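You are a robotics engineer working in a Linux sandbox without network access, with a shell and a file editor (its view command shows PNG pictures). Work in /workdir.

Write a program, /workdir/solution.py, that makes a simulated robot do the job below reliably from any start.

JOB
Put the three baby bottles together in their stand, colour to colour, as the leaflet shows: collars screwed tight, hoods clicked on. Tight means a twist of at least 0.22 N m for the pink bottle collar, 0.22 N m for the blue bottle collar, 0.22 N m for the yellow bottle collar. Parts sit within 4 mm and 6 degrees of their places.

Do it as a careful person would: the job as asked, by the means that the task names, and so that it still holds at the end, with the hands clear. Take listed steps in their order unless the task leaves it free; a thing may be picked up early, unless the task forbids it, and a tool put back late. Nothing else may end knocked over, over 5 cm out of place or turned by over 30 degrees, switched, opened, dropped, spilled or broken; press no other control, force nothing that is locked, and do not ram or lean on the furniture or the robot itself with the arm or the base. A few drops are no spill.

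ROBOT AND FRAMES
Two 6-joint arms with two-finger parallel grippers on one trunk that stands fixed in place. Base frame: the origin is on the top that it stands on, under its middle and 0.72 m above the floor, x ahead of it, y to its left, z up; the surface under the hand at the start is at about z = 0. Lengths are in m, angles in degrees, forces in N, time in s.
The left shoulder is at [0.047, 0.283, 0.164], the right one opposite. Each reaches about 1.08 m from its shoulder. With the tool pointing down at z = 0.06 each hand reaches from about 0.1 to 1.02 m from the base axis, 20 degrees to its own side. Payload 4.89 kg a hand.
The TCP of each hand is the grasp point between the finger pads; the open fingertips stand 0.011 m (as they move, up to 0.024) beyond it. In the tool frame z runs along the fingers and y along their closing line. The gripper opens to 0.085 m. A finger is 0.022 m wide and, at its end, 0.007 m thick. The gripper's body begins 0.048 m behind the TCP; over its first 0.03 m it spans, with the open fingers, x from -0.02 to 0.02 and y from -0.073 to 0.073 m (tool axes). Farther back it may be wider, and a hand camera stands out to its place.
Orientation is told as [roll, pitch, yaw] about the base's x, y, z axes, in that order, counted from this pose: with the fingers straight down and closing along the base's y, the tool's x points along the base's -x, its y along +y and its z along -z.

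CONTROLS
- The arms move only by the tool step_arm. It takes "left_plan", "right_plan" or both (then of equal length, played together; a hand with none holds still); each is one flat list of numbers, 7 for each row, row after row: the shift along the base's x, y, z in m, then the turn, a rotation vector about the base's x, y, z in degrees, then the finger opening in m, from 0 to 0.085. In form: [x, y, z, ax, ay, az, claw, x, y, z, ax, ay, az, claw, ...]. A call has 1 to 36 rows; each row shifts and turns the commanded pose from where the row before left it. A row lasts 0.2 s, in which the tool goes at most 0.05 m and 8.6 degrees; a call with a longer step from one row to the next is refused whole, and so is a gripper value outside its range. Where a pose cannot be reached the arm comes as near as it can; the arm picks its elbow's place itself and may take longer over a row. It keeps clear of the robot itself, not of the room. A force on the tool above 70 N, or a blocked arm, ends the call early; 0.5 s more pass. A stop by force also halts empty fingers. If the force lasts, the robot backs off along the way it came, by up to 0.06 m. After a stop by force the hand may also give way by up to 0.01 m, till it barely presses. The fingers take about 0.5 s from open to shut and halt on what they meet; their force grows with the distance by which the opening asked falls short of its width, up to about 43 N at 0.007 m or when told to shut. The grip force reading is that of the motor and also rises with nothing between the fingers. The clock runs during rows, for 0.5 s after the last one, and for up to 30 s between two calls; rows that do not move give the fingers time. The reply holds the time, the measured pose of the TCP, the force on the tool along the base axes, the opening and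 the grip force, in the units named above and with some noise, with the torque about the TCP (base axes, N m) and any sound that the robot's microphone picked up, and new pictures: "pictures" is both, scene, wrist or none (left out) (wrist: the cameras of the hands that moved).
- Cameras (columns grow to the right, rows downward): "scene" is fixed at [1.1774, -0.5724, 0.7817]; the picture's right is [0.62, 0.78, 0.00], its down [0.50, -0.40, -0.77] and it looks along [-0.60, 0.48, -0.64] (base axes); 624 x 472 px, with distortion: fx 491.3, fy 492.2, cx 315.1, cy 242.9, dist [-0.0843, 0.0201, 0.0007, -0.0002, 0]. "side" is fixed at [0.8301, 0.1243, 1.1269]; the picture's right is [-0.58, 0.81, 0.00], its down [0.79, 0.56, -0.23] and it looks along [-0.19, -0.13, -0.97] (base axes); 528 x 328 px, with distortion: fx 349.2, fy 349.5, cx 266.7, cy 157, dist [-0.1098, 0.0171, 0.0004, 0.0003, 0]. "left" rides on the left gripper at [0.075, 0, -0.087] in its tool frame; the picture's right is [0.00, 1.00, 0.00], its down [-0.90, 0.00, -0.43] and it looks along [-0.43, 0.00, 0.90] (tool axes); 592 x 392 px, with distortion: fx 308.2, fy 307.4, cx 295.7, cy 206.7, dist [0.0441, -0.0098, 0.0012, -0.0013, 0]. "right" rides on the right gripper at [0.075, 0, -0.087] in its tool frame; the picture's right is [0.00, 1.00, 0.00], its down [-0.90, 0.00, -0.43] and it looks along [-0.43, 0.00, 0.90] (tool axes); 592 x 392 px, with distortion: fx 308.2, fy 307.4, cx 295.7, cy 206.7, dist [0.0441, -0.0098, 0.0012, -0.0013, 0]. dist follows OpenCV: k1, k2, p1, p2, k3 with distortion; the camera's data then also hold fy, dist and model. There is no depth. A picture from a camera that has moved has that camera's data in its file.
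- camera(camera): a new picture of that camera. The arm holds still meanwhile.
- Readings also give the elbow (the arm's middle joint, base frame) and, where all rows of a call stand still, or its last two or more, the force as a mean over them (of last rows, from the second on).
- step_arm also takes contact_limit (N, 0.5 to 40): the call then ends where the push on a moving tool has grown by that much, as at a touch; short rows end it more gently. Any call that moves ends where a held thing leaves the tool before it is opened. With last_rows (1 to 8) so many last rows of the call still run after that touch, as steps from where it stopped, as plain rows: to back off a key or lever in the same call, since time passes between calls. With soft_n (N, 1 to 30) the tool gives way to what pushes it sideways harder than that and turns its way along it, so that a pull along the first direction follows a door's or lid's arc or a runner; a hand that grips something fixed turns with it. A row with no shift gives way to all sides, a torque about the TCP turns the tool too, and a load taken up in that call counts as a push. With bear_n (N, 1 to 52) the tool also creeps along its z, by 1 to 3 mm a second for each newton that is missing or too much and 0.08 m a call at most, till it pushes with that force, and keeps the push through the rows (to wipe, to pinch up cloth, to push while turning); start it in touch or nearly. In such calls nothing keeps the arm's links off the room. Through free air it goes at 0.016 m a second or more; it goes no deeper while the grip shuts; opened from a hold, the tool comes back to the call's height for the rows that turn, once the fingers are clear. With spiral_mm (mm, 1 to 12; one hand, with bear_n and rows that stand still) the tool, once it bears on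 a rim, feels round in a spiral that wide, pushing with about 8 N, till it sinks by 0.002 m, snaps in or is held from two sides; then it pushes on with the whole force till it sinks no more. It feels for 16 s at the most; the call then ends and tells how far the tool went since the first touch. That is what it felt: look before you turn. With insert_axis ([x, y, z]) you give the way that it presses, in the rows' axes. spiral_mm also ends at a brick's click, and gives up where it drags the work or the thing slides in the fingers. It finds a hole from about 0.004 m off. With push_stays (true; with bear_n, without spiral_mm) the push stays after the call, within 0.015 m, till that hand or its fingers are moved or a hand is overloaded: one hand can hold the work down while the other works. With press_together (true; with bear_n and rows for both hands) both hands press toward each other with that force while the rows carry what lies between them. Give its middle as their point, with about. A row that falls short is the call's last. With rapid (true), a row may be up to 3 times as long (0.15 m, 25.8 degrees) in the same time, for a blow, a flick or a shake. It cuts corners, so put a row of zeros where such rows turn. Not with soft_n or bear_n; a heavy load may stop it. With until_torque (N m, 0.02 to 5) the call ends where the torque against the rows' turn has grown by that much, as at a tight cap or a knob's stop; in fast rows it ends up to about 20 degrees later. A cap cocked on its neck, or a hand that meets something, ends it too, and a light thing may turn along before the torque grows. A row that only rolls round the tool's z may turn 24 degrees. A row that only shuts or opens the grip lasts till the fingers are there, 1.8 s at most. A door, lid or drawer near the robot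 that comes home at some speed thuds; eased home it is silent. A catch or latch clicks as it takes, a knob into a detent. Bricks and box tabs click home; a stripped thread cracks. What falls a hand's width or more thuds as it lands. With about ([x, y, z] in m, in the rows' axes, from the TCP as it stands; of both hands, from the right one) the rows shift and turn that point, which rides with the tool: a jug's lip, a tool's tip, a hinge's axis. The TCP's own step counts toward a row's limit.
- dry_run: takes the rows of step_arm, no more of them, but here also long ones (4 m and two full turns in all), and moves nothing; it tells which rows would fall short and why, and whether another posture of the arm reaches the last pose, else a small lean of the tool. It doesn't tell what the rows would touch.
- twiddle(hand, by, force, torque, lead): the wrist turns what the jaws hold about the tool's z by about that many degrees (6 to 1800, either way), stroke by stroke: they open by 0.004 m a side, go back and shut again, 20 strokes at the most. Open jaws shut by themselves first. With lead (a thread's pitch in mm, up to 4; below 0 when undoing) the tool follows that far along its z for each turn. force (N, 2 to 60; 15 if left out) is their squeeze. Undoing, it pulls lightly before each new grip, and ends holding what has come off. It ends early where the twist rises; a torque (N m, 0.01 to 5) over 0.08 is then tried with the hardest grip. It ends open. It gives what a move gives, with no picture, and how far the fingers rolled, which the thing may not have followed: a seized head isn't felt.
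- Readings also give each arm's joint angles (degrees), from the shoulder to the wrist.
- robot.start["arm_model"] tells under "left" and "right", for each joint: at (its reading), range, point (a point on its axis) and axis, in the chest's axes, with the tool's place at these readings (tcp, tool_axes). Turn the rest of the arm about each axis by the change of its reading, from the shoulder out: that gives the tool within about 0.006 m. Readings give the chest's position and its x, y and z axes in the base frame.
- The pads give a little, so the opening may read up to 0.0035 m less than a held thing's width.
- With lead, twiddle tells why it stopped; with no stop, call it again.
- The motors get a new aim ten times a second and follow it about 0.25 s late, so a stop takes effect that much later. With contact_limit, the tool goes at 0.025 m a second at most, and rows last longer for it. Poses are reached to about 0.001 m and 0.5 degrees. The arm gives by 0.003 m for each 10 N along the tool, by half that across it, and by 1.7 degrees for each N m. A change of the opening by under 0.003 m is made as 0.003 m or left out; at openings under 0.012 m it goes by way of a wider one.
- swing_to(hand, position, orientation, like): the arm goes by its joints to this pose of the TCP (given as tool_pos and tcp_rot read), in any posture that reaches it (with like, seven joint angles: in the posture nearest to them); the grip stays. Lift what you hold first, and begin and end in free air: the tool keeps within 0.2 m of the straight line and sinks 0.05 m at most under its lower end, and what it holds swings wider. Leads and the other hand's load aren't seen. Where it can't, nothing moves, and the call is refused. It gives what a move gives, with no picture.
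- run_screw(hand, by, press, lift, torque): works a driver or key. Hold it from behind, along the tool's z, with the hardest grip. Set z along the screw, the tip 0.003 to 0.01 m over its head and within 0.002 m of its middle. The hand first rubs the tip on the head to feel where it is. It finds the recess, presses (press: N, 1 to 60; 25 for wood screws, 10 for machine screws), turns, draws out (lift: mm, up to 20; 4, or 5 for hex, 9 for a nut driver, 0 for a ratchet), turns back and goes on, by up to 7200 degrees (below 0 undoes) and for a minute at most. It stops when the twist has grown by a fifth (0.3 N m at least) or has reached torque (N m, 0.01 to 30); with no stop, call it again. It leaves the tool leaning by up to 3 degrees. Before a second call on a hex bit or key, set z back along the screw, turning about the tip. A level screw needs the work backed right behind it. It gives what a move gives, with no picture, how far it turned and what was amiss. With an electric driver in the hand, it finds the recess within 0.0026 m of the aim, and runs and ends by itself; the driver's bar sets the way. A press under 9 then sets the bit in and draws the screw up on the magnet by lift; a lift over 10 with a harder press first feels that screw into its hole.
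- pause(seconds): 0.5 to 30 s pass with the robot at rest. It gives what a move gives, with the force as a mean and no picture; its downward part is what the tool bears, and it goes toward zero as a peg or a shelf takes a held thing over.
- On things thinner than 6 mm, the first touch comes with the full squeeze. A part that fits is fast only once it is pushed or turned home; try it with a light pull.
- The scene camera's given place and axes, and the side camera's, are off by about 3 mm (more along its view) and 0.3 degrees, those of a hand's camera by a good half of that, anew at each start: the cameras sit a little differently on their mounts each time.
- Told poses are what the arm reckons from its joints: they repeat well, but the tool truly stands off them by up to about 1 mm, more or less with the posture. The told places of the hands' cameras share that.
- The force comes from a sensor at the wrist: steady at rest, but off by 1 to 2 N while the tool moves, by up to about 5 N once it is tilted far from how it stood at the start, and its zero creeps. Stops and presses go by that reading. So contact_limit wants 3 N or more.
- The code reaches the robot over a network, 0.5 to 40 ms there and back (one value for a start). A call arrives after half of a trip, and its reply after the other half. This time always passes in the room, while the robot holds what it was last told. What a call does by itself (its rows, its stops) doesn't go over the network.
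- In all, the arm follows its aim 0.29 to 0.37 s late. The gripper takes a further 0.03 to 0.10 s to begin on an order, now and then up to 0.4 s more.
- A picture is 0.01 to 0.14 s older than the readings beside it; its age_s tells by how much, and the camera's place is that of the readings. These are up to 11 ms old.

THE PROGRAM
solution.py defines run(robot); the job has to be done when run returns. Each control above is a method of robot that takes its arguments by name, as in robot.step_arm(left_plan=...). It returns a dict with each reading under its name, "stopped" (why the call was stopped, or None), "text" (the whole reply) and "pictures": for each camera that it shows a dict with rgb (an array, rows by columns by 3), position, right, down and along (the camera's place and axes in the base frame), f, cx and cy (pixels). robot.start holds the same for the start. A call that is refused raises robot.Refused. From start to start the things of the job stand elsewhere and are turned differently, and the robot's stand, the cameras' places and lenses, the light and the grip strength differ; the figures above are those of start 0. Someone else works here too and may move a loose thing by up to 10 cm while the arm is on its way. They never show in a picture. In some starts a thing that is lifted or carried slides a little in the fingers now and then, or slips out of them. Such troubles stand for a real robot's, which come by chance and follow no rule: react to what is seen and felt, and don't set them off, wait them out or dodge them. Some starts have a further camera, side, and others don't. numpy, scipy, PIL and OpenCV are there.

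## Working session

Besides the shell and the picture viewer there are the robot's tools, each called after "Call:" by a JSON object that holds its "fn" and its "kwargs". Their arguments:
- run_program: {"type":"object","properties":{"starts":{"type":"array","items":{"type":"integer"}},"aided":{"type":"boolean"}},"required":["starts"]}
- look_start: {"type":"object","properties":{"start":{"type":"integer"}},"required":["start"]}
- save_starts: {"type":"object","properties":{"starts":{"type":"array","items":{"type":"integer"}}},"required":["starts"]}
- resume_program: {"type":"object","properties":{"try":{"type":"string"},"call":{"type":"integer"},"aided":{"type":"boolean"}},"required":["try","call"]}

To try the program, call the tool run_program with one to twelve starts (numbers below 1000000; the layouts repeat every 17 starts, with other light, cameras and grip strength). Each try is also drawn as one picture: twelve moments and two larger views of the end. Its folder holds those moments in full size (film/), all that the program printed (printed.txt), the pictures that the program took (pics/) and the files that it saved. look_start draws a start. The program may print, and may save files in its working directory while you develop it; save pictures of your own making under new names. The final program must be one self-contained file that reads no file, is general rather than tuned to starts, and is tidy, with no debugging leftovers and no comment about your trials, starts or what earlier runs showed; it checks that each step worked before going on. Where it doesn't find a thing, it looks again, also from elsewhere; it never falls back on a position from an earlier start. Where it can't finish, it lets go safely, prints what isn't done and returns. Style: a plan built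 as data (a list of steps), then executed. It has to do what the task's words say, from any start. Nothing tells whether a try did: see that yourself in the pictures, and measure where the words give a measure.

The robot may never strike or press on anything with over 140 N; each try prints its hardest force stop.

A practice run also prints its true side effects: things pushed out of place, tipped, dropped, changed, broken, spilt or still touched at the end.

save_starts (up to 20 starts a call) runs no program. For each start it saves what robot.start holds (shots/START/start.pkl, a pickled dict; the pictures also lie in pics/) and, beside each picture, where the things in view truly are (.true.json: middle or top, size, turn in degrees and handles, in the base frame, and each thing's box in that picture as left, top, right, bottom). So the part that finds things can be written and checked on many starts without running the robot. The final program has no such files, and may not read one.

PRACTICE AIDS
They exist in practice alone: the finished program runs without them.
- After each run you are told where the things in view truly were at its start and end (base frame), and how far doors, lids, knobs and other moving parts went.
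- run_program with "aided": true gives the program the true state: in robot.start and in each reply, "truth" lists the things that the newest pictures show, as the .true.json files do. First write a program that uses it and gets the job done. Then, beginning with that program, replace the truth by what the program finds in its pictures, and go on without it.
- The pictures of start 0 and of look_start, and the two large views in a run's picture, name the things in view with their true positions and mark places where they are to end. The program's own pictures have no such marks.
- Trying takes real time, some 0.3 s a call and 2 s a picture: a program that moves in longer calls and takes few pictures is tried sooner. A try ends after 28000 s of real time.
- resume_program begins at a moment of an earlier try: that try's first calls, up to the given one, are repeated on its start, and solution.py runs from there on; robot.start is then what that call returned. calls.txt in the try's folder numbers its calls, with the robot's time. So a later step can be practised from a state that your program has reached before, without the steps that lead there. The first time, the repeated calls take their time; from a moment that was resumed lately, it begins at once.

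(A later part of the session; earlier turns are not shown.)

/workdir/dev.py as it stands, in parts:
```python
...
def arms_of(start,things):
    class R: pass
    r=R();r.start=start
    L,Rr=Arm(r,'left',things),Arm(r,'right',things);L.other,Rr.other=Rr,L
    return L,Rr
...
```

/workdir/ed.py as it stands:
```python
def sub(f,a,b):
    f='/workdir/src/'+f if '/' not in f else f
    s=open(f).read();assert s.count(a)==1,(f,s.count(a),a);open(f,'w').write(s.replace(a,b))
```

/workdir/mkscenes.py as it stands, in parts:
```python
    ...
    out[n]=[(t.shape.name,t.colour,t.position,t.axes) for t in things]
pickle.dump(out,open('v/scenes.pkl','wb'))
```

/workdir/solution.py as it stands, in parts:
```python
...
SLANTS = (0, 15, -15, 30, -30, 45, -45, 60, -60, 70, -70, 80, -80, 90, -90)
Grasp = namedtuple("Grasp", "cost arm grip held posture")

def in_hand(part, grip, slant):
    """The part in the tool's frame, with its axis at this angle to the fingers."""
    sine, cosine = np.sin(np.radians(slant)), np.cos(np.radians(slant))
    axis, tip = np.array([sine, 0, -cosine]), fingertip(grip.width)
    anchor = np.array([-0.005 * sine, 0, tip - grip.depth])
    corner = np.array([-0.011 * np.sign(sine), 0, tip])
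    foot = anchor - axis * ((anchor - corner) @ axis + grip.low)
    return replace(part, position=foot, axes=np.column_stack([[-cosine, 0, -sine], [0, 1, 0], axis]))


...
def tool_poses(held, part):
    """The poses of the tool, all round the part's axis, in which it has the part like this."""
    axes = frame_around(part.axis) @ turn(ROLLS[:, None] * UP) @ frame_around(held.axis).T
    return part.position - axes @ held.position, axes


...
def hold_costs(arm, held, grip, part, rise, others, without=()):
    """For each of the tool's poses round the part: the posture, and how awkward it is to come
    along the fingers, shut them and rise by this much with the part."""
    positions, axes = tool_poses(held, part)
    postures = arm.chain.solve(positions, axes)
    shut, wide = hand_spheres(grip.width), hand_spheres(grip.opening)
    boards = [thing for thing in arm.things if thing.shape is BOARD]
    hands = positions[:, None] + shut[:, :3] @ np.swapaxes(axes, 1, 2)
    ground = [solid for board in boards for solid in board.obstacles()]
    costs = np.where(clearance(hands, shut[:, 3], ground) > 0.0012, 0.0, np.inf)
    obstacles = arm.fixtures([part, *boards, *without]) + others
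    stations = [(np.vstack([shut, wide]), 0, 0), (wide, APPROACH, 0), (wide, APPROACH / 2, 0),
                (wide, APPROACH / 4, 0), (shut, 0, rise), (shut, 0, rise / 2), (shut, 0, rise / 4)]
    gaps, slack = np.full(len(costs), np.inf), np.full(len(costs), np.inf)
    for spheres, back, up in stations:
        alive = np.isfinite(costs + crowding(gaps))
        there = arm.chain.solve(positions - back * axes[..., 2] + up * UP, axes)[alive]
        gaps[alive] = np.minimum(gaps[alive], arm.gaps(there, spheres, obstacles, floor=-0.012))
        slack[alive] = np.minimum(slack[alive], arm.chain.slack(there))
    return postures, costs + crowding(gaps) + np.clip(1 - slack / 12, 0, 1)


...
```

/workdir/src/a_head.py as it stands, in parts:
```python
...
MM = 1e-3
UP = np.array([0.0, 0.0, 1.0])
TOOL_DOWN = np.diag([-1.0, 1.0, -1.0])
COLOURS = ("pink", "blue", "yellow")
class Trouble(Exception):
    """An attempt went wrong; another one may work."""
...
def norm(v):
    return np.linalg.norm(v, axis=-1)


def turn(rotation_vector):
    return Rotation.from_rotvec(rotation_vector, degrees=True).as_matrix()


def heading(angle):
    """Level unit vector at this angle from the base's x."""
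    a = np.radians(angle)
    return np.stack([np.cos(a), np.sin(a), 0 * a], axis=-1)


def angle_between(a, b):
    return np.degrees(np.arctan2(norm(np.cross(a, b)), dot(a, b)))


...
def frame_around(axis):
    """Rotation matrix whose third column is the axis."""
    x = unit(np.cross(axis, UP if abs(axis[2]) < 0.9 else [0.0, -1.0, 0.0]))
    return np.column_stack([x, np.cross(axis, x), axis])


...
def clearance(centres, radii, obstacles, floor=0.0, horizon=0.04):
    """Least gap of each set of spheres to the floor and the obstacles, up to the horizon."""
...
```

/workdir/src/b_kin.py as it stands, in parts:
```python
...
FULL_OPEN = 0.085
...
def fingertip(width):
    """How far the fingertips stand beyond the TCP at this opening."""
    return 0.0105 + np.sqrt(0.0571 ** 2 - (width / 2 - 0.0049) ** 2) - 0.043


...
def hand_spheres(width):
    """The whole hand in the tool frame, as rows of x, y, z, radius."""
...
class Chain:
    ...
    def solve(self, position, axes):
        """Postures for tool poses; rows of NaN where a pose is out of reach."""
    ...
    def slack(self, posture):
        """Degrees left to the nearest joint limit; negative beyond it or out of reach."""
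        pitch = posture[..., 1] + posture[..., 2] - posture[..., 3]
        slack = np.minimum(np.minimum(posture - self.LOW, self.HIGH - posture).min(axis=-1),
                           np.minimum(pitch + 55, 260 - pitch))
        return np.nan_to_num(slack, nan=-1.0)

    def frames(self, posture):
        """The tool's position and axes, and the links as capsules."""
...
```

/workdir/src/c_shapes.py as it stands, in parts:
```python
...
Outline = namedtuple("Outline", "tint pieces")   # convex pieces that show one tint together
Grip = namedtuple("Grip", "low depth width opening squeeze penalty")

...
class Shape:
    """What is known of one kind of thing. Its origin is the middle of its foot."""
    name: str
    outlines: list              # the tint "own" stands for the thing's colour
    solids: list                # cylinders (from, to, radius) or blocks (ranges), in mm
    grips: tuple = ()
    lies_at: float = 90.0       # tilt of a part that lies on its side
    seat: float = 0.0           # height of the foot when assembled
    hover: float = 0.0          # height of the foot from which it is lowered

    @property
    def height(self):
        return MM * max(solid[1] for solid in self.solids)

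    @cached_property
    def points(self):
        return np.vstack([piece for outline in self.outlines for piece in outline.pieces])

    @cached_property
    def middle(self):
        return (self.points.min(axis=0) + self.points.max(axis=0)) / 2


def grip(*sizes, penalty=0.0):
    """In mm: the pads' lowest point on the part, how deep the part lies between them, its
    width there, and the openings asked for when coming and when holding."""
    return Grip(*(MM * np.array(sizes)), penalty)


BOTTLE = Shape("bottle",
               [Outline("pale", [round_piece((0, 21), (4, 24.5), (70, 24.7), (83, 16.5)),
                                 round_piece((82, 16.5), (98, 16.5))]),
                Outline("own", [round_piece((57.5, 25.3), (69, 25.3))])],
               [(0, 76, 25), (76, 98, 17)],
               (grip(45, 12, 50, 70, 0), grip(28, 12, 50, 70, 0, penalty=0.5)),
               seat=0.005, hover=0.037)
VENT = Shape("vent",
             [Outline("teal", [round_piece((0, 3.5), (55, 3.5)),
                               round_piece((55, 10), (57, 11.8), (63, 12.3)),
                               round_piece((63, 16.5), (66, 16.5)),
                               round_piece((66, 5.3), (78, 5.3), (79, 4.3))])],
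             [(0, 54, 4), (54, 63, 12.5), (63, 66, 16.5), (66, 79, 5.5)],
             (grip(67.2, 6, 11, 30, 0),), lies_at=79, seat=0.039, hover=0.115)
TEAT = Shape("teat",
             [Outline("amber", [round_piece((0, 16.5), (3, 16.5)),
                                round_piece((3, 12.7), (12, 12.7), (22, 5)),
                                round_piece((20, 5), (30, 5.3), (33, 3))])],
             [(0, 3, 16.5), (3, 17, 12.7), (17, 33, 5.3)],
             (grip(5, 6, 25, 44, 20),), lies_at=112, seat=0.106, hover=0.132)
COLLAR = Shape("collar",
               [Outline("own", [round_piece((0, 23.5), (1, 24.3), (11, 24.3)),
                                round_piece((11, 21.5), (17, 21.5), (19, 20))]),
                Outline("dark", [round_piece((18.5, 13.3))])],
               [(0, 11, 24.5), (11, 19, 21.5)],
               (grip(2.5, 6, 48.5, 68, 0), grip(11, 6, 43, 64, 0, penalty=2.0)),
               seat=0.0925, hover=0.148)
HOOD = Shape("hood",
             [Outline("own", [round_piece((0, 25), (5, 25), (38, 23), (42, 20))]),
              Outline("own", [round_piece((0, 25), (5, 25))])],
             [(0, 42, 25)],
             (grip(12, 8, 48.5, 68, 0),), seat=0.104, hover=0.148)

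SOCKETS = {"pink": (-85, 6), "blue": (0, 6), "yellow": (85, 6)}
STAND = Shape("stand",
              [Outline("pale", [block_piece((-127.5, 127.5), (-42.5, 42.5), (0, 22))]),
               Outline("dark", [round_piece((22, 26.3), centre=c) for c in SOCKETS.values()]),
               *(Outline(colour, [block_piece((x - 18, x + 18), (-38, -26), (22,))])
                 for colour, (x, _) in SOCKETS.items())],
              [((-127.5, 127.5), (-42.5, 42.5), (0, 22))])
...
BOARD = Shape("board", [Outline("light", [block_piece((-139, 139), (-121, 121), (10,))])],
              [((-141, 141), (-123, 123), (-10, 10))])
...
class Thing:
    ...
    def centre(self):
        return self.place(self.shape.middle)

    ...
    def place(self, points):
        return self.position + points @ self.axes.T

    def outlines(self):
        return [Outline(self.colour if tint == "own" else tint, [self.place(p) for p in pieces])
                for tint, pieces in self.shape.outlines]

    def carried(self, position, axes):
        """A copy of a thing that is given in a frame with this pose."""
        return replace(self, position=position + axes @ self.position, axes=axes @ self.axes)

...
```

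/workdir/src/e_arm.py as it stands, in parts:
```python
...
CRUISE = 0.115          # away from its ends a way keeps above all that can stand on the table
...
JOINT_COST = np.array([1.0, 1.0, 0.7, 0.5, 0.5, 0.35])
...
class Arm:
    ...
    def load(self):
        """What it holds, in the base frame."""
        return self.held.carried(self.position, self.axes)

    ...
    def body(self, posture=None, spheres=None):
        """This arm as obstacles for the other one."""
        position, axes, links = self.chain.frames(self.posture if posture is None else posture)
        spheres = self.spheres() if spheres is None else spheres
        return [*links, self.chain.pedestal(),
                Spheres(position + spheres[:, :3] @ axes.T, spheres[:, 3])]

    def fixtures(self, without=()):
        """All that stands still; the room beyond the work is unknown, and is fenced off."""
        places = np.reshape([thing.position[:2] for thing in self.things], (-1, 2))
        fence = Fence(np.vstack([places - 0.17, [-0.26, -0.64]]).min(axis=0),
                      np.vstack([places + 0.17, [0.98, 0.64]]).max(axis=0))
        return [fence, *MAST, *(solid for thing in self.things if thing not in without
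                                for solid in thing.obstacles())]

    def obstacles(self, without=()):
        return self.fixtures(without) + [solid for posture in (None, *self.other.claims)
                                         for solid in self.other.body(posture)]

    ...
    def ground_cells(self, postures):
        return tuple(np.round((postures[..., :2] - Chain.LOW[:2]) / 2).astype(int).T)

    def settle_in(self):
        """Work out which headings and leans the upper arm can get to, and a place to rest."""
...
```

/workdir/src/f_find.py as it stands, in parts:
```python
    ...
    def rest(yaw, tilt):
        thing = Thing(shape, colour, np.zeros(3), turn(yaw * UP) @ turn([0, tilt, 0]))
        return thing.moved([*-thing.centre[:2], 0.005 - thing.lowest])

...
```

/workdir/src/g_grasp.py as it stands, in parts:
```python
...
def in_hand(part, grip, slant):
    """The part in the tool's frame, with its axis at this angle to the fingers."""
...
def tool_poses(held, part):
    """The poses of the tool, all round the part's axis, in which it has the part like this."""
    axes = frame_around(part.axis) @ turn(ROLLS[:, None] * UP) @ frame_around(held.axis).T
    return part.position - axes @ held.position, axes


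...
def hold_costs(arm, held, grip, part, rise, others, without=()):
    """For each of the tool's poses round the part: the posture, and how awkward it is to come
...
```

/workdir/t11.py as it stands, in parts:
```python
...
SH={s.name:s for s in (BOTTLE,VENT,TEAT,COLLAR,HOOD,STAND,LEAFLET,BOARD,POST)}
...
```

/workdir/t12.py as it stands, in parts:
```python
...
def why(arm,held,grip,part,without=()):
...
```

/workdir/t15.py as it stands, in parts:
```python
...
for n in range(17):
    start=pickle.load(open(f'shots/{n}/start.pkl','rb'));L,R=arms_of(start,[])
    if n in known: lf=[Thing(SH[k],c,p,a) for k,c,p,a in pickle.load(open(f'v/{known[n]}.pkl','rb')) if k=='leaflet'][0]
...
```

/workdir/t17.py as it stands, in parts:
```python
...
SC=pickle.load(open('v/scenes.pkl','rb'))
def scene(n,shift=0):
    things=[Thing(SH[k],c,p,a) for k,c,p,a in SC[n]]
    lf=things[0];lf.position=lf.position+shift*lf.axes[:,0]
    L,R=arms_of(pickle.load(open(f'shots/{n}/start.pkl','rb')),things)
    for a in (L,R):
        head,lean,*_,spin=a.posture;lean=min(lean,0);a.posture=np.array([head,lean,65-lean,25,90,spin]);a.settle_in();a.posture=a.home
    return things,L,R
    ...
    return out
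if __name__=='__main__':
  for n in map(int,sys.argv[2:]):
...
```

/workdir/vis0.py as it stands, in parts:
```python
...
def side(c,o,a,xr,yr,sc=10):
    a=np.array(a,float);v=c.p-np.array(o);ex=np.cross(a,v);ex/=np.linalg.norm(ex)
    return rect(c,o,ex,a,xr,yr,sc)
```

```bash
cd /workdir && cat > t18.py <<'EOF'
from t17 import *
from t12 import why
def shifted(n,s):
    toward=-np.sign(SC[n][0][2][1]) if n not in(11,13) else -1
    return scene(n,s*MM*toward)
def part(n,s,x,y):
    things,L,R=shifted(n,s);st=[t for t in things if t.shape is STAND][0]
    p=min(things,key=lambda t:norm(t.centre[:2]-[x,y]));sh=p.shape;c=p.colour or 'blue'
    order=[BOTTLE,VENT,TEAT,COLLAR,HOOD]
    things[:]=[t for t in things if t.shape not in order[:order.index(sh)]]
    goal=Thing(sh,c,st.place(MM*np.array([*SOCKETS[c],0]))+sh.seat*UP,np.eye(3))
    print('layout',n,s,p,p.centre,p.axis)
    for arm in ((R,) if y<-0.3 else (L,R)):
      for grip in sh.grips[:1]:
        print('  ',arm.side,' ; '.join(f'{sl}: {why(arm,in_hand(p,grip,sl),grip,p)} | {why(arm,in_hand(p,grip,sl),grip,goal,[p])}' for sl in ((0,30,-30) if p.tilt<45 else (45,60,-60,70,-70,80,90))))
if __name__=='__main__':
    for a in eval(sys.argv[1]): part(*a)
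EOF
python3 t18.py "(0,35,.44,-.5),(0,35,.5,-.27),(4,35,.3,-.38),(4,35,.42,-.59),(7,35,.32,-.21),(8,35,.55,-.49),(8,35,.33,-.12),(8,35,.48,-.32),(12,0,.4,-.12),(12,0,.45,-.17),(6,35,.61,.4)"
```

```text
layout 0 35 blue bottle [ 0.437 -0.5    0.024] [ 0.0395 -0.9991 -0.0175]
   right 45: fence -115 | stand3 28 ; 60: fence -58 | stand3 28 ; -60: fence -58 | floor 25 ; 70: fence -16 | stand3 28 ; -70: fence -16 | floor 1 ; 80: floor -1 | stand3 14 ; 90: fence 8 | self -19
layout 0 35 vent [ 0.496 -0.272  0.021] [ 0.9444 -0.2678  0.1908]
   left 45: ik | floor 40 ; 60: ground | floor 40 ; -60: ground | floor 40 ; 70: ground | floor 40 ; -70: ground | floor 40 ; 80: ground | floor 40 ; 90: post17 -9 | floor 40
   right 45: floor -5 | floor 40 ; 60: floor -3 | floor 40 ; -60: floor -3 | floor 40 ; 70: post17 -3 | floor 40 ; -70: post17 -3 | floor 40 ; 80: vent6 -4 | floor 40 ; 90: floor -4 | leaflet0 18
layout 4 35 pink bottle [ 0.302 -0.378  0.024] [-0.9994 -0.0282 -0.0175]
   right 45: ik | stand3 28 ; 60: ground | stand3 28 ; -60: ground | floor 25 ; 70: floor -30 | stand3 28 ; -70: floor -30 | floor 1 ; 80: floor -16 | floor 19 ; 90: floor -4 | floor -0
layout 4 35 blue bottle [ 0.421 -0.594  0.024] [ 0.0996 -0.9949 -0.0175]
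   right 45: fence -132 | stand3 28 ; 60: fence -77 | stand3 28 ; -60: fence -77 | floor 25 ; 70: fence -34 | stand3 28 ; -70: fence -34 | floor 1 ; 80: fence -10 | floor 19 ; 90: fence 9 | floor -0
layout 7 35 pink bottle [ 0.321 -0.212  0.025] [-0.9987  0.0501  0.    ]
   left 45: leaflet0 -42 | stand3 28 ; 60: leaflet0 -45 | stand3 28 ; -60: leaflet0 -43 | floor 25 ; 70: other -14 | stand3 26 ; -70: leaflet0 -4 | floor 1 ; 80: leaflet0 -6 | stand3 12 ; 90: leaflet0 8 | stand3 -10
   right 45: leaflet0 -44 | stand3 28 ; 60: leaflet0 -48 | stand3 28 ; -60: leaflet0 -48 | vent11 20 ; 70: leaflet0 -39 | stand3 28 ; -70: floor -20 | floor 1 ; 80: leaflet0 -17 | post19 6 ; 90: leaflet0 8 | vent8 -19
layout 8 35 pink bottle [ 0.552 -0.489  0.025] [-0.0445 -0.999   0.    ]
   right 45: fence -95 | stand3 28 ; 60: fence -42 | stand3 28 ; -60: fence -42 | floor 17 ; 70: floor -16 | self 23 ; -70: floor -16 | floor 1 ; 80: fence -8 | teat12 6 ; 90: fence 4 | teat12 -18
layout 8 35 yellow bottle [ 0.327 -0.118  0.025] [-0.334   0.9426  0.    ]
   left 45: leaflet0 -19 | stand3 28 ; 60: floor -8 | stand3 28 ; -60: floor -8 | floor 25 ; 70: floor -7 | stand3 28 ; -70: floor -7 | floor 1 ; 80: floor -5 | floor 19 ; 90: floor -2 | floor -0
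   right 45: leaflet0 -19 | stand3 28 ; 60: floor -8 | stand3 28 ; -60: floor -8 | floor 25 ; 70: floor -7 | stand3 17 ; -70: floor -7 | floor -9 ; 80: floor -5 | self -17 ; 90: floor -2 | self -28
layout 8 35 vent [ 0.479 -0.32   0.021] [0.0003 0.9816 0.1908]
   right 45: vent8 -1 | floor 40 ; 60: vent8 -1 | floor 40 ; -60: vent8 -1 | floor 40 ; 70: vent8 0 | floor 40 ; -70: vent8 0 | floor 40 ; 80: vent8 1 | floor 40 ; 90: vent8 0 | teat9 29
layout 12 0 pink bottle [ 0.396 -0.116  0.025] [-0.0019  1.      0.    ]
   left 45: stand3 -8 | stand3 28 ; 60: stand3 -3 | stand3 28 ; -60: stand3 -3 | floor 25 ; 70: stand3 -2 | stand3 21 ; -70: stand3 -2 | floor 1 ; 80: stand3 -1 | yellow bottle10 -29 ; 90: floor 3 | self -30
   right 45: floor -4 | stand3 28 ; 60: floor -3 | stand3 28 ; -60: floor -3 | vent8 17 ; 70: floor -2 | self 16 ; -70: floor -2 | stand3 1 ; 80: stand3 -1 | stand3 -3 ; 90: stand3 0 | vent8 -21
layout 12 0 vent [ 0.453 -0.169  0.011] [0.9689 0.1576 0.1908]
   left 45: stand3 -10 | floor 40 ; 60: stand3 -8 | floor 40 ; -60: stand3 -8 | floor 40 ; 70: post18 -6 | floor 40 ; -70: post18 -6 | floor 40 ; 80: stand3 -5 | floor 40 ; 90: stand3 -6 | pink hood11 27
   right 45: vent6 -6 | floor 40 ; 60: post18 -6 | floor 40 ; -60: post18 -6 | floor 40 ; 70: post18 -6 | floor 40 ; -70: post18 -6 | stand3 37 ; 80: stand3 -8 | leaflet0 35 ; 90: stand3 -10 | vent6 19
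layout 6 35 blue collar [0.61  0.399 0.02 ] [0. 0. 1.]
   left 0: ground | floor 40 ; 30: ground | floor 40 ; -30: ground | floor 40
   right 0: ik | floor 40 ; 30: ground | floor 40 ; -30: ground | floor 40
```

```bash
cd /workdir && cat > t19.py <<'EOF'
from t18 import *
def team(n,s,c):
    things,L,R=shifted(n,s);st=[t for t in things if t.shape is STAND][0]
    things[:]=[t for t in things if t.shape not in (BOTTLE,VENT,TEAT,COLLAR)]
    stacks={k:[Thing(sh,k,st.place(MM*np.array([*SOCKETS[k],0]))+sh.seat*UP,np.eye(3)) for sh in (BOTTLE,VENT,TEAT,COLLAR)] for k in COLOURS}
    things+=sum(stacks.values(),[]);stack=stacks[c];g=BOTTLE.grips[1];tg=COLLAR.grips[0]
    print('layout',n,s,c,stack[0].position)
    for h in (L,R):
        tw=h.other;po,co=hold_costs(tw,in_hand(stack[-1],tg,0),tg,stack[-1],0,[],stack)
        print('  twister',tw.side,'alone',np.isfinite(co).sum(),why(tw,in_hand(stack[-1],tg,0),tg,stack[-1],stack))
        for sl in (70,50):
            held=in_hand(stack[0],g,sl);po,co=hold_costs(h,held,g,stack[0],0,[],stack)
            s_=f'     holder {h.side} {sl} {np.isfinite(co).sum()} {why(h,held,g,stack[0],stack)}'
            for k in np.argsort(co)[:3]:
                if np.isfinite(co[k]):
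                    turns,tc=hold_costs(tw,in_hand(stack[-1],tg,0),tg,stack[-1],0,h.body(po[k],hand_spheres(g.width)),stack)
                    s_+=f' ({co[k]:.1f} n{np.isfinite(tc).sum()} min{tc.min():.1f})'
            print(s_)
if __name__=='__main__':
    for a in eval(sys.argv[1]): team(*a)
EOF
python3 t19.py "(5,0,'blue'),(2,0,'blue'),(9,0,'yellow'),(11,0,'blue'),(11,0,'yellow'),(12,0,'yellow')"
```

```text
layout 5 0 blue [ 0.4331 -0.0292  0.005 ]
  twister right alone 34 floor 40
     holder left 70 0 yellow bottle18 -18
     holder left 50 0 yellow bottle18 -7
  twister left alone 34 floor 40
     holder right 70 0 yellow bottle18 -24
     holder right 50 0 pink bottle10 -14
layout 2 0 blue [0.469  0.0213 0.005 ]
  twister right alone 34 floor 40
     holder left 70 0 pink bottle10 -2
     holder left 50 0 yellow bottle18 -0
  twister left alone 35 floor 40
     holder right 70 0 pink bottle10 -2
     holder right 50 0 yellow bottle18 -0
layout 9 0 yellow [ 0.3859 -0.0966  0.005 ]
  twister right alone 34 floor 40
     holder left 70 0 stand3 11
     holder left 50 3 stand3 11 (0.8 n0 mininf) (2.2 n0 mininf) (3.0 n0 mininf)
  twister left alone 34 floor 40
     holder right 70 3 stand3 11 (0.2 n0 mininf) (0.2 n0 mininf) (2.0 n0 mininf)
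     holder right 50 4 stand3 11 (0.2 n0 mininf) (0.2 n0 mininf) (0.8 n0 mininf)
layout 11 0 blue [0.3731 0.0564 0.005 ]
  twister right alone 34 floor 40
     holder left 70 0 post7 -11
     holder left 50 0 pink bottle10 1
  twister left alone 34 floor 40
     holder right 70 0 pink bottle10 8
     holder right 50 0 pink bottle10 1
layout 11 0 yellow [0.308 0.111 0.005]
  twister right alone 34 floor 40
     holder left 70 0 fence -5
     holder left 50 3 stand3 11 (0.2 n0 mininf) (0.4 n0 mininf) (3.0 n0 mininf)
  twister left alone 34 floor 40
     holder right 70 0 stand3 11
     holder right 50 6 stand3 11 (0.2 n0 mininf) (0.2 n0 mininf) (0.2 n0 mininf)
layout 12 0 yellow [0.467 0.065 0.005]
  twister right alone 34 floor 40
     holder left 70 0 pink hood4 0
     holder left 50 11 stand3 11 (0.2 n0 mininf) (0.2 n0 mininf) (0.2 n0 mininf)
  twister left alone 34 floor 40
     holder right 70 0 pink hood4 -3
     holder right 50 6 stand3 11 (0.2 n0 mininf) (0.2 n0 mininf) (0.2 n0 mininf)
```

```bash
cd /workdir && cat > t20.py <<'EOF'
from t18 import *
def setup(n,s):
    things,L,R=shifted(n,s);st=[t for t in things if t.shape is STAND][0]
    things[:]=[t for t in things if t.shape not in (BOTTLE,VENT,TEAT,COLLAR)]
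    stacks={k:[Thing(sh,k,st.place(MM*np.array([*SOCKETS[k],0]))+sh.seat*UP,np.eye(3)) for sh in (BOTTLE,VENT,TEAT,COLLAR)] for k in COLOURS}
    things+=sum(stacks.values(),[]);return things,L,R,stacks
if __name__=='__main__':
    things,L,R,stacks=setup(9,0);stack=stacks['yellow'];g=BOTTLE.grips[1];tg=COLLAR.grips[0]
    held=in_hand(stack[0],g,70);po,co=hold_costs(R,held,g,stack[0],0,[],stack);k=co.argmin();print(po[k])
    body=R.body(po[k],hand_spheres(g.width))
    pos,ax=tool_poses(in_hand(stack[-1],tg,0),stack[-1]);tp=L.chain.solve(pos,ax)[::3]
    for i,b in enumerate(body): print(i,(1e3*L.chain.clearance(tp,hand_spheres(tg.opening),[b])).round())
    print(tp[0])
    for n,s in ((5,0),(5,35),(5,-35),(2,0)):
        things,L,R,stacks=setup(n,s);stack=stacks['blue'];st=[t for t in things if t.shape is STAND][0]
        for h in (L,R):
          for sl,g in ((70,BOTTLE.grips[1]),(80,BOTTLE.grips[1]),(-60,BOTTLE.grips[0])):
            held=in_hand(stack[0],g,sl)
            ax=st.axes@turn(np.array([90,270.])[:,None]*UP)@held.axes.T;pos=stack[0].position-ax@held.position
            po=h.chain.solve(pos,ax);sp=hand_spheres(g.opening);s_=''
            for p,a in zip(po,ax):
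                if h.chain.slack(p)<0: s_+=f' | z{a[:2,2].round(1)} ik';continue
                gs={str(t):h.chain.clearance(p[None],sp,t.obstacles(),-1)[0] for t in things if t not in stack};gs['floor']=h.chain.clearance(p[None],sp,[])[0]
                m=min(gs,key=gs.get);s_+=f' | z{a[:2,2].round(1)} {p[:2].round()} g{int(h.open_ground[h.ground_cells(p)])} {m} {gs[m]*1e3:.0f}'
            print(n,s,h.side,sl,s_)
EOF
python3 t20.py
```

```text
[ 47.7386  42.7147  87.5261  63.8122 129.1946 -17.2649]
0 [40. 40. 40. 40. 40. 40. 40. 40. 40. 40. 40. 40.]
1 [40. 40. 40. 40. 40. 40. 40. 40. 40. 40. 40. 40.]
2 [40. 40. 40. 40. 40. 40. 40. 40. 40. 40. 40. 40.]
3 [-72. -72. -72. -72. -72. -72. -72. -72. -72. -72. -72. -72.]
4 [ 29.  23.  21.  31.  21.  18.  25. -12. -20.  -1.  21.  18.]
5 [37. 37. 37. 37. 37. 37. 37. 37. 37. 37. 37. 37.]
6 [33. 39. 40. 40. 40. 39. 33. 39. 40. 40. 40. 39.]
7 [40. 40. 40. 40. 40. 40. 40. 40. 40. 40. 40. 40.]
8 [-20.  -6.  16.   9.  16.  -6. -20.  -6.  17.   5.  17.  -6.]
[-45.1121  21.9416  98.7405  -0.      90.     -45.1121]
5 0 left 70  | z[ 0.9 -0.1] [-54.  51.] g1 leaflet -89 | z[-0.9  0.1] [-29.  59.] g0 leaflet -60
5 0 left 80  | z[ 1.  -0.1] [-55.  59.] g0 leaflet -88 | z[-1.   0.1] [-28.  67.] g0 leaflet -83
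5 0 left -60  | z[-0.9  0.1] [-29.  51.] g0 leaflet -31 | z[ 0.9 -0.1] [-52.  39.] g1 leaflet -47
5 0 right 70  | z[ 0.9 -0.1] [54. 49.] g1 leaflet -81 | z[-0.9  0.1] [20. 50.] g0 leaflet -136
5 0 right 80  | z[ 1.  -0.1] [56. 58.] g1 leaflet -85 | z[-1.   0.1] [19. 56.] g0 leaflet -156
5 0 right -60  | z[-0.9  0.1] [20. 42.] g0 leaflet -63 | z[ 0.9 -0.1] [52. 37.] g1 leaflet -51
5 35 left 70  | z[ 0.9 -0.1] [-54.  51.] g1 leaflet -89 | z[-0.9  0.1] [-29.  59.] g0 leaflet -176
5 35 left 80  | z[ 1.  -0.1] [-55.  59.] g0 leaflet -88 | z[-1.   0.1] [-28.  67.] g0 leaflet -195
5 35 left -60  | z[-0.9  0.1] [-29.  51.] g0 leaflet -146 | z[ 0.9 -0.1] [-52.  39.] g1 leaflet -47
5 35 right 70  | z[ 0.9 -0.1] [54. 49.] g1 leaflet -81 | z[-0.9  0.1] [20. 50.] g0 leaflet -8
5 35 right 80  | z[ 1.  -0.1] [56. 58.] g1 leaflet -85 | z[-1.   0.1] [19. 56.] g0 leaflet -21
5 35 right -60  | z[-0.9  0.1] [20. 42.] g1 yellow collar 5 | z[ 0.9 -0.1] [52. 37.] g1 leaflet -51
5 -35 left 70  | z[ 0.9 -0.1] [-54.  51.] g1 leaflet -89 | z[-0.9  0.1] [-29.  59.] g1 pink bottle 8
5 -35 left 80  | z[ 1.  -0.1] [-55.  59.] g0 leaflet -88 | z[-1.   0.1] [-28.  67.] g1 floor 2
5 -35 left -60  | z[-0.9  0.1] [-29.  51.] g1 pink collar 5 | z[ 0.9 -0.1] [-52.  39.] g1 leaflet -47
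5 -35 right 70  | z[ 0.9 -0.1] [54. 49.] g1 leaflet -81 | z[-0.9  0.1] [20. 50.] g0 leaflet -162
5 -35 right 80  | z[ 1.  -0.1] [56. 58.] g1 leaflet -85 | z[-1.   0.1] [19. 56.] g0 leaflet -183
5 -35 right -60  | z[-0.9  0.1] [20. 42.] g0 leaflet -90 | z[ 0.9 -0.1] [52. 37.] g1 leaflet -51
2 0 left 70  | z[0.3 0.9] [-51.  48.] g1 leaflet -8 | z[-0.3 -0.9] [-5. 31.] g1 pink hood -24
2 0 left 80  | z[0.3 0.9] [-52.  55.] g1 leaflet -5 | z[-0.3 -0.9] [-4. 35.] g0 pink hood -30
2 0 left -60  | z[-0.3 -0.8] [-7. 26.] g1 pink hood -27 | z[0.3 0.8] [-49.  42.] g1 yellow collar 5
2 0 right 70  | z[0.3 0.9] [14. 49.] g1 floor -14 | z[-0.3 -0.9] [44. 68.] g0 leaflet -204
2 0 right 80  | z[0.3 0.9] [12. 59.] g1 floor -72 | z[-0.3 -0.9] [45. 78.] g0 leaflet -197
2 0 right -60  | z[-0.3 -0.8] [44. 58.] g0 leaflet -108 | z[0.3 0.8] [16. 36.] g1 pink collar 5
```

```bash
cd /workdir
python3 - <<'EOF'
from ed import sub
sub('c_shapes.py','''Grip = namedtuple("Grip", "low depth width opening squeeze penalty")''','''Grip = namedtuple("Grip", "height depth width opening squeeze penalty")''')
sub('c_shapes.py','''    grips: tuple = ()
''','''    grips: tuple = ()           # with which it can be put in place
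    spare_grips: tuple = ()     # with which it can only be fetched or held
''')
sub('c_shapes.py','''def grip(*sizes, penalty=0.0):
    """In mm: the pads' lowest point on the part, how deep the part lies between them, its
    width there, and the openings asked for when coming and when holding."""
    return Grip(*(MM * np.array(sizes)), penalty)
''','''def grips(heights, depth, width, squeeze=0, penalty=0.0):
    """In mm: heights on the part (of the pads' lowest point; for spare grips, of their middle),
    how deep it lies between the pads, its width there, and the opening asked for to hold it.
    Each grip comes with a wide opening, and with a narrow one for tight places."""
    return tuple(Grip(*(MM * np.array([height, depth, width, width + play, squeeze])),
                      penalty + extra + 0.3 * rank)
                 for rank, height in enumerate(heights) for play, extra in ((18, 0), (8, 1.5)))
''')
sub('c_shapes.py','''               (grip(45, 12, 50, 70, 0), grip(28, 12, 50, 70, 0, penalty=0.5)),
''','''               grips((46, 28), 10, 50) + grips((85,), 6, 33, penalty=1.0), grips((38, 20), 10, 50),
''')
sub('c_shapes.py','''             (grip(67.2, 6, 11, 30, 0),), lies_at=79''','''             grips((67.2,), 6, 11), grips((40, 28, 16), 3, 7), lies_at=79''')
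sub('c_shapes.py','''             (grip(5, 6, 25, 44, 20),), lies_at=112''','''             grips((5,), 6, 25, squeeze=20), grips((1.5,), 5, 33, squeeze=27), lies_at=112''')
sub('c_shapes.py','''               (grip(2.5, 6, 48.5, 68, 0), grip(11, 6, 43, 64, 0, penalty=2.0)),
''','''               grips((2.5,), 6, 48.5) + grips((12,), 5, 43, penalty=2.0), grips((6,), 6, 48.5),
''')
sub('c_shapes.py','''             (grip(12, 8, 48.5, 68, 0),), seat=0.104, hover=0.148)
''','''             grips((12,), 8, 48.5), grips((10,), 8, 49), seat=0.104, hover=0.148)


def raised(shape, tint):
    """The first outline and the solids of a part, as they lie on an assembled bottle."""
    rise = shape.seat - BOTTLE.seat
    return (Outline(tint, [piece + rise * UP for piece in shape.outlines[0].pieces]),
            [(low + rise / MM, high + rise / MM, radius) for low, high, radius in shape.solids])


CLOSED = Shape("closed bottle",
               [Outline("pale", BOTTLE.outlines[0].pieces[:1]), BOTTLE.outlines[1],
                raised(COLLAR, "own")[0], Outline("amber", raised(TEAT, "")[0].pieces[1:])],
               BOTTLE.solids + raised(COLLAR, "")[1] + raised(TEAT, "")[1][1:],
               grips((90,), 6, 48.5) + grips((46,), 10, 50, penalty=0.5), BOTTLE.spare_grips,
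               seat=BOTTLE.seat, hover=BOTTLE.hover)
''')
EOF
cat > src/g_grasp.py <<'EOF'

# ---------------------------------------------------------------------------- choosing grasps

APPROACH = 0.06         # the hand comes and goes this far along its fingers
LIFT = 0.06
SWEEP = 36.0            # of a stroke of the wrist while the other hand holds the bottle
ROLLS = np.arange(0, 360, 10.0)
SLANTS = (0, 15, 30, 45, 60, 70, 80, 90)
SPARE_SLANTS = (*SLANTS, 105, 120, 135, 150, 165, 180)
Grasp = namedtuple("Grasp", "cost arm grip held posture")
Meeting = namedtuple("Meeting", "posture grasps")   # the first hand's posture, the second's grasps


def in_hand(part, grip, slant):
    """The part in the tool's frame, with its axis at this angle to the fingers."""
    sine, cosine = np.sin(np.radians(slant)), np.cos(np.radians(slant))
    axis, tip = np.array([sine, 0, -cosine]), fingertip(grip.width)
    if grip in part.shape.grips:
        anchor = np.array([-0.005 * sine, 0, tip - grip.depth])
        height = grip.height + (anchor - [-0.011 * np.sign(sine), 0, tip]) @ axis
    else:
        anchor, height = np.array([0, 0, tip - grip.depth]), grip.height
    return replace(part, position=anchor - height * axis, axes=frame_around(axis))


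def holds(part, grips, slants):
    """Each way to hold a part so that only the pads touch it, with its penalty; best first."""
    signed = sorted({sign * slant for slant in slants for sign in (1, -1)} - {-180})
    options = [(grip.penalty + abs(slant - slants[0]) / 45, grip, slant)
               for grip in grips for slant in signed]
    for penalty, grip, slant in sorted(options):
        held = in_hand(part, grip, slant)
        hand = np.vstack([hand_spheres(grip.width), hand_spheres(grip.opening)])
        hand = hand[hand[:, 3] > 0]
        if clearance(hand[:, :3], hand[:, 3], held.obstacles(), floor=-1.0) > 0.001:
            yield penalty, grip, held


def tool_poses(held, part):
    """The poses of the tool, all round the part's axis, in which it has the part like this."""
    axes = frame_around(part.axis) @ turn(ROLLS[:, None] * UP) @ frame_around(held.axis).T
    return part.position - axes @ held.position, axes


def pose_costs(arm, positions, axes, stations, obstacles):
    """How tight it is for the arm at each pose of the tool, taken over all stations: spheres
    on the tool, and a shift from that pose."""
    gaps, slack = np.full(len(axes), np.inf), np.full(len(axes), np.inf)
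    for spheres, shift in stations:
        alive = gaps > 0.0015
        if alive.any():
            postures = arm.chain.solve(positions + shift, axes)[alive]
            gaps[alive] = np.minimum(gaps[alive], arm.gaps(postures, spheres, obstacles, -0.012))
            slack[alive] = np.minimum(slack[alive], arm.chain.slack(postures))
    costs = 4 * np.clip(1 - gaps / 0.014, 0, 1) ** 2 + np.clip(1 - slack / 12, 0, 1)
    return np.where(gaps > 0.0015, costs, np.inf)


def hold_costs(arm, held, grip, part, rise, obstacles):
    """For each of the tool's poses round the part: the posture, and how awkward it is to come
    along the fingers, shut them and rise by this much."""
    positions, axes = tool_poses(held, part)
    shut, wide = hand_spheres(grip.width), hand_spheres(grip.opening)
    boards = [thing.obstacles()[0] for thing in arm.things if thing.shape is BOARD]
    hands = positions[:, None] + shut[:, :3] @ np.swapaxes(axes, 1, 2)
    above = clearance(hands, shut[:, 3], boards) > 0.0012
    stations = [(np.vstack([shut, wide]), 0),
                *((wide, -share * APPROACH * axes[above, :, 2]) for share in (1, 0.5, 0.25)),
                *((shut, share * rise * UP) for share in (1, 0.5, 0.25) if rise)]
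    costs = np.full(len(axes), np.inf)
    costs[above] = pose_costs(arm, positions[above], axes[above], stations, obstacles)
    return arm.chain.solve(positions, axes), costs


def beside(arm, *without):
    """What a hand has to keep clear of when it works down on the table or a board."""
    return arm.fixtures([*without, *(thing for thing in arm.things if thing.shape is BOARD)])


def placing_costs(arm, held, grip, goal, without=()):
    obstacles = beside(arm, *without) + arm.other.body(arm.other.home)
    return hold_costs(arm, held, grip, goal, goal.shape.hover - goal.shape.seat, obstacles)


def best_grasps(arms, part, options, others=None, goal=None, without=()):
    """Grasps of a part, best first; with a goal, those that can also put it there. Others are
    the solids of a hand that has the part; without them the other arm is taken to be at rest."""
    grasps = []
    for penalty, grip, held in options:
        if grasps and penalty > grasps[0].cost:
            break
        for arm in arms:
            obstacles = beside(arm, part, *without) + (others or arm.other.body(arm.other.home))
            postures, costs = hold_costs(arm, held, grip, part, 0 if others else LIFT, obstacles)
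            if goal and np.isfinite(costs).any():
                costs += placing_costs(arm, held, grip, goal, [part, *without])[1].min()
            costs += (penalty + angle_between(tool_poses(held, part)[1][..., 2], -UP) / 60
                      + np.nan_to_num(norm((postures - arm.posture) * JOINT_COST)) / 300)
            grasps += [Grasp(costs[k], arm, grip, held, postures[k]) for k in np.argsort(costs)[:3]
                       if np.isfinite(costs[k])]
        grasps.sort(key=lambda grasp: grasp.cost)
    return grasps


def free_air(arm, held, above):
    """Postures in which the arm has a part well up in the air, not far from a place."""
    count = 400
    places = above * [1, 1, 0] + arm.random.uniform([-0.05, -0.15, 0.2], [0.15, 0.15, 0.38],
                                                    (count, 3))
    leans = heading(arm.random.uniform(0, 360, count)) * arm.random.uniform(0, 80, (count, 1))
    axes = turn(leans) @ turn(arm.random.uniform(0, 360, (count, 1)) * UP) @ TOOL_DOWN
    postures = arm.chain.solve(places, axes)
    spheres = np.vstack([hand_spheres(FULL_OPEN), held.spheres()])
    return postures[(arm.gaps(postures, spheres, arm.fixtures(), CRUISE) > 0.025)
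                    & (arm.chain.slack(postures) > 15)][:40]


def best_meeting(grasp, postures, options, sweep=0.0, **terms):
    """Where the hand with this grasp best offers its part to the other hand, or None. It is
    left room to open, and to turn by the sweep or else to draw back."""
    arm, options, meetings = grasp.arm, list(options), []
    wide = np.vstack([hand_spheres(grasp.grip.width), hand_spheres(grasp.grip.opening)])
    for posture in postures:
        position, axes, _ = arm.chain.frames(posture)
        then = (posture + [0, 0, 0, 0, 0, sweep] if sweep
                else arm.chain.solve(position - APPROACH * axes[:, 2], axes))
        if arm.gaps(then[None], wide, arm.fixtures(terms["without"]))[0] > 0.003:
            others = [solid for step in np.linspace(posture, then, 3) for solid in arm.body(step, wide)]
            grasps = best_grasps([arm.other], grasp.held.carried(position, axes), options, others,
                                 **terms)
            meetings += [Meeting(posture, grasps)] if grasps else []
            if len(meetings) == 3:
                break
    return min(meetings, key=lambda meeting: meeting.grasps[0].cost, default=None)


def fetching(arms, part, goal):
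    """Grasps of a part, and the meeting at which it has to change hands, if any."""
    shape = part.shape
    grasps = best_grasps(arms, part, holds(part, shape.grips, SLANTS), goal=goal)
    if grasps:
        return grasps, None
    slants = sorted(SPARE_SLANTS, key=lambda slant: abs(slant - part.tilt))
    grasps = best_grasps(arms, part, holds(part, shape.spare_grips, slants))
    grasps += best_grasps(arms, part, holds(part, shape.grips, SLANTS))
    for grasp in list({id(grasp.held): grasp for grasp in grasps[::-1]}.values())[::-1][:4]:
        meeting = best_meeting(grasp, free_air(grasp.arm, grasp.held, goal.position),
                               holds(part, shape.grips[::2], SLANTS[::2]), goal=goal, without=[part])
        if meeting:
            return [grasp], meeting
    return [], None


def tightening(arms, bottle):
    """A grasp of a closed bottle's collar, the meeting at which the other hand holds the bottle,
    and whether it has to be lifted out of the stand for that."""
    grip = CLOSED.grips[0]
    held = in_hand(bottle, grip, 0)
    side_holds = list(holds(bottle, CLOSED.spare_grips[:2], (70, 80, 60, 90)))
    ways = []
    for arm in arms:
        postures, costs = placing_costs(arm, held, grip, bottle, [bottle])
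        good = np.flatnonzero(costs < 1.2)
        ways += [(Grasp(costs[good[0]], arm, grip, held, postures[good[0]]),
                  postures[good][np.argsort(np.abs(postures[good, 5]))])] if len(good) else []
    for lifted, (grasp, postures) in itertools.product((False, True), ways):
        places = free_air(grasp.arm, held, bottle.position) if lifted else postures[::2]
        meeting = best_meeting(grasp, places, side_holds, SWEEP, without=[bottle])
        if meeting and (lifted or meeting.grasps[0].cost < 4):
            return grasp._replace(posture=postures[0]), meeting, lifted
    raise Trouble("the hands cannot meet at the bottle")
EOF
cat > t17.py <<'EOF'
from t11 import *
SC=pickle.load(open('v/scenes.pkl','rb'))
def scene(n,shift=0):
    things=[Thing(SH[k],c,p,a) for k,c,p,a in SC[n]]
    lf=things[0];lf.position=lf.position+shift*lf.axes[:,0]
    L,R=arms_of(pickle.load(open(f'shots/{n}/start.pkl','rb')),things)
    for a in (L,R):
        head,lean,*_,spin=a.posture;lean=min(lean,0);a.posture=np.array([head,lean,65-lean,25,90,spin]);a.settle_in();a.posture=a.home
    return things,L,R
def trial(n):
    things,L,R=scene(n);st=[t for t in things if t.shape is STAND][0];out=[];stacks={c:[] for c in COLOURS};lf=things[0];p0=lf.position.copy();cur=0;worst=0
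    def put(s):
        lf.position=p0+s*MM*lf.axes[:,0]
        for a in (L,R): a.settle_in();a.posture=a.home
    for sh in (BOTTLE,VENT,TEAT,COLLAR,HOOD):
        for i,c in enumerate(COLOURS):
            goal=Thing(sh,c,st.place(MM*np.array([*SOCKETS[c],0]))+sh.seat*UP,np.eye(3))
            ps=[t for t in things if t.shape is sh and t.colour in('',c) and not hasattr(t,'placed')]
            for s,p in itertools.product([cur]+[s for s in (35,-35,0) if s!=cur],ps):
                if s!=cur or p is ps[0]: put(s)
                t0=time.time();g,m=fetching((L,R),p,goal);worst=max(worst,time.time()-t0)
                if g: break
            tag=f'{sh.name[0]}{p.tilt:.0f}@{p.centre[0]:.2f},{p.centre[1]:.2f}'
            if not g: out.append(tag+':NONE');put(cur)
            elif m or s!=cur or g[0].cost>7: out.append(tag+(f':shift{s}' if s!=cur else '')+(':over' if m else '')+f':{g[0].cost:.1f}');cur=s
            things.remove(p);goal.placed=1;things.append(goal);stacks[c].append(goal)
            if sh is COLLAR:
                for t in stacks[c]: things.remove(t)
                b=replace(stacks[c][0],shape=CLOSED);things.append(b)
                try: t0=time.time();g,m,lifted=tightening((L,R),b);out.append(f'[{g.arm.side[0]}{"^"*lifted}{m.grasps[0].cost:.1f}]');worst=max(worst,time.time()-t0)
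                except Trouble: out.append('[NOTEAM]')
    return out+[f'worst {worst:.0f}s']
if __name__=='__main__':
  for n in map(int,sys.argv[1:]): print(n,' '.join(trial(n)),flush=True)
EOF
export OMP_NUM_THREADS=1 OPENBLAS_NUM_THREADS=1; (timeout 560 python3 t17.py 0 1 2 3 4 5 6 7 > v/o1.txt 2>&1 &  timeout 560 python3 t17.py 8 9 10 11 12 13 14 15 16 > v/o2.txt 2>&1; wait); cat v/o1.txt v/o2.txt
```

```text
0 b91@0.44,-0.50:over:0.2 v79@0.50,-0.27:9.5 [l2.4] [l^0.8] c16@0.66,0.28:shift35:6.8 [l^1.4] worst 8s
1 v79@0.49,-0.38:shift35:4.3 [l2.4] [l^0.8] [r2.4] worst 7s
2 [l2.4] [l^0.8] [r2.8] worst 6s
3 b90@0.39,-0.49:over:0.8 v88@0.54,-0.43:over:1.0 [r3.3] [r3.3] [l^0.8] worst 5s
4 b91@0.30,-0.38:over:0.9 b91@0.42,-0.59:shift-35:over:1.6 b0@0.58,-0.51:shift35:0.2 [NOTEAM] c0@0.59,0.29:shift-35:1.2 [l^1.1] [r2.4] worst 9s
5 [l3.1] [l^0.7] [r2.4] worst 6s
6 v79@0.54,-0.40:7.4 [l2.4] c0@0.61,0.40:shift35:3.1 [l3.3] [l2.5] worst 2s
7 b90@0.32,-0.21:over:0.2 v0@0.58,-0.44:shift35:2.6 [l2.4] [l^0.8] [r2.4] worst 8s
8 b90@0.55,-0.49:shift35:9.2 b90@0.33,-0.12:over:2.3 v79@0.48,-0.32:over:1.2 [l2.4] [l^0.8] [r2.4] worst 7s
9 v70@0.55,-0.45:8.1 [l2.4] [l3.6] [l^0.7] worst 4s
10 v79@0.49,-0.28:8.0 [l2.4] [l^0.8] [l^1.7] worst 7s
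11 [l2.4] [l^0.8] [l^1.5] worst 8s
12 v79@0.45,-0.17:NONE [l2.4] [l^0.8] [l^1.3] worst 8s
13 [l2.4] [l3.3] [l2.5] worst 2s
14 [l3.0] [l^0.8] [l2.4] worst 7s
15 [l2.4] [l^0.8] [l2.5] worst 4s
16 [l2.4] [l2.9] [l2.9] worst 4s
```

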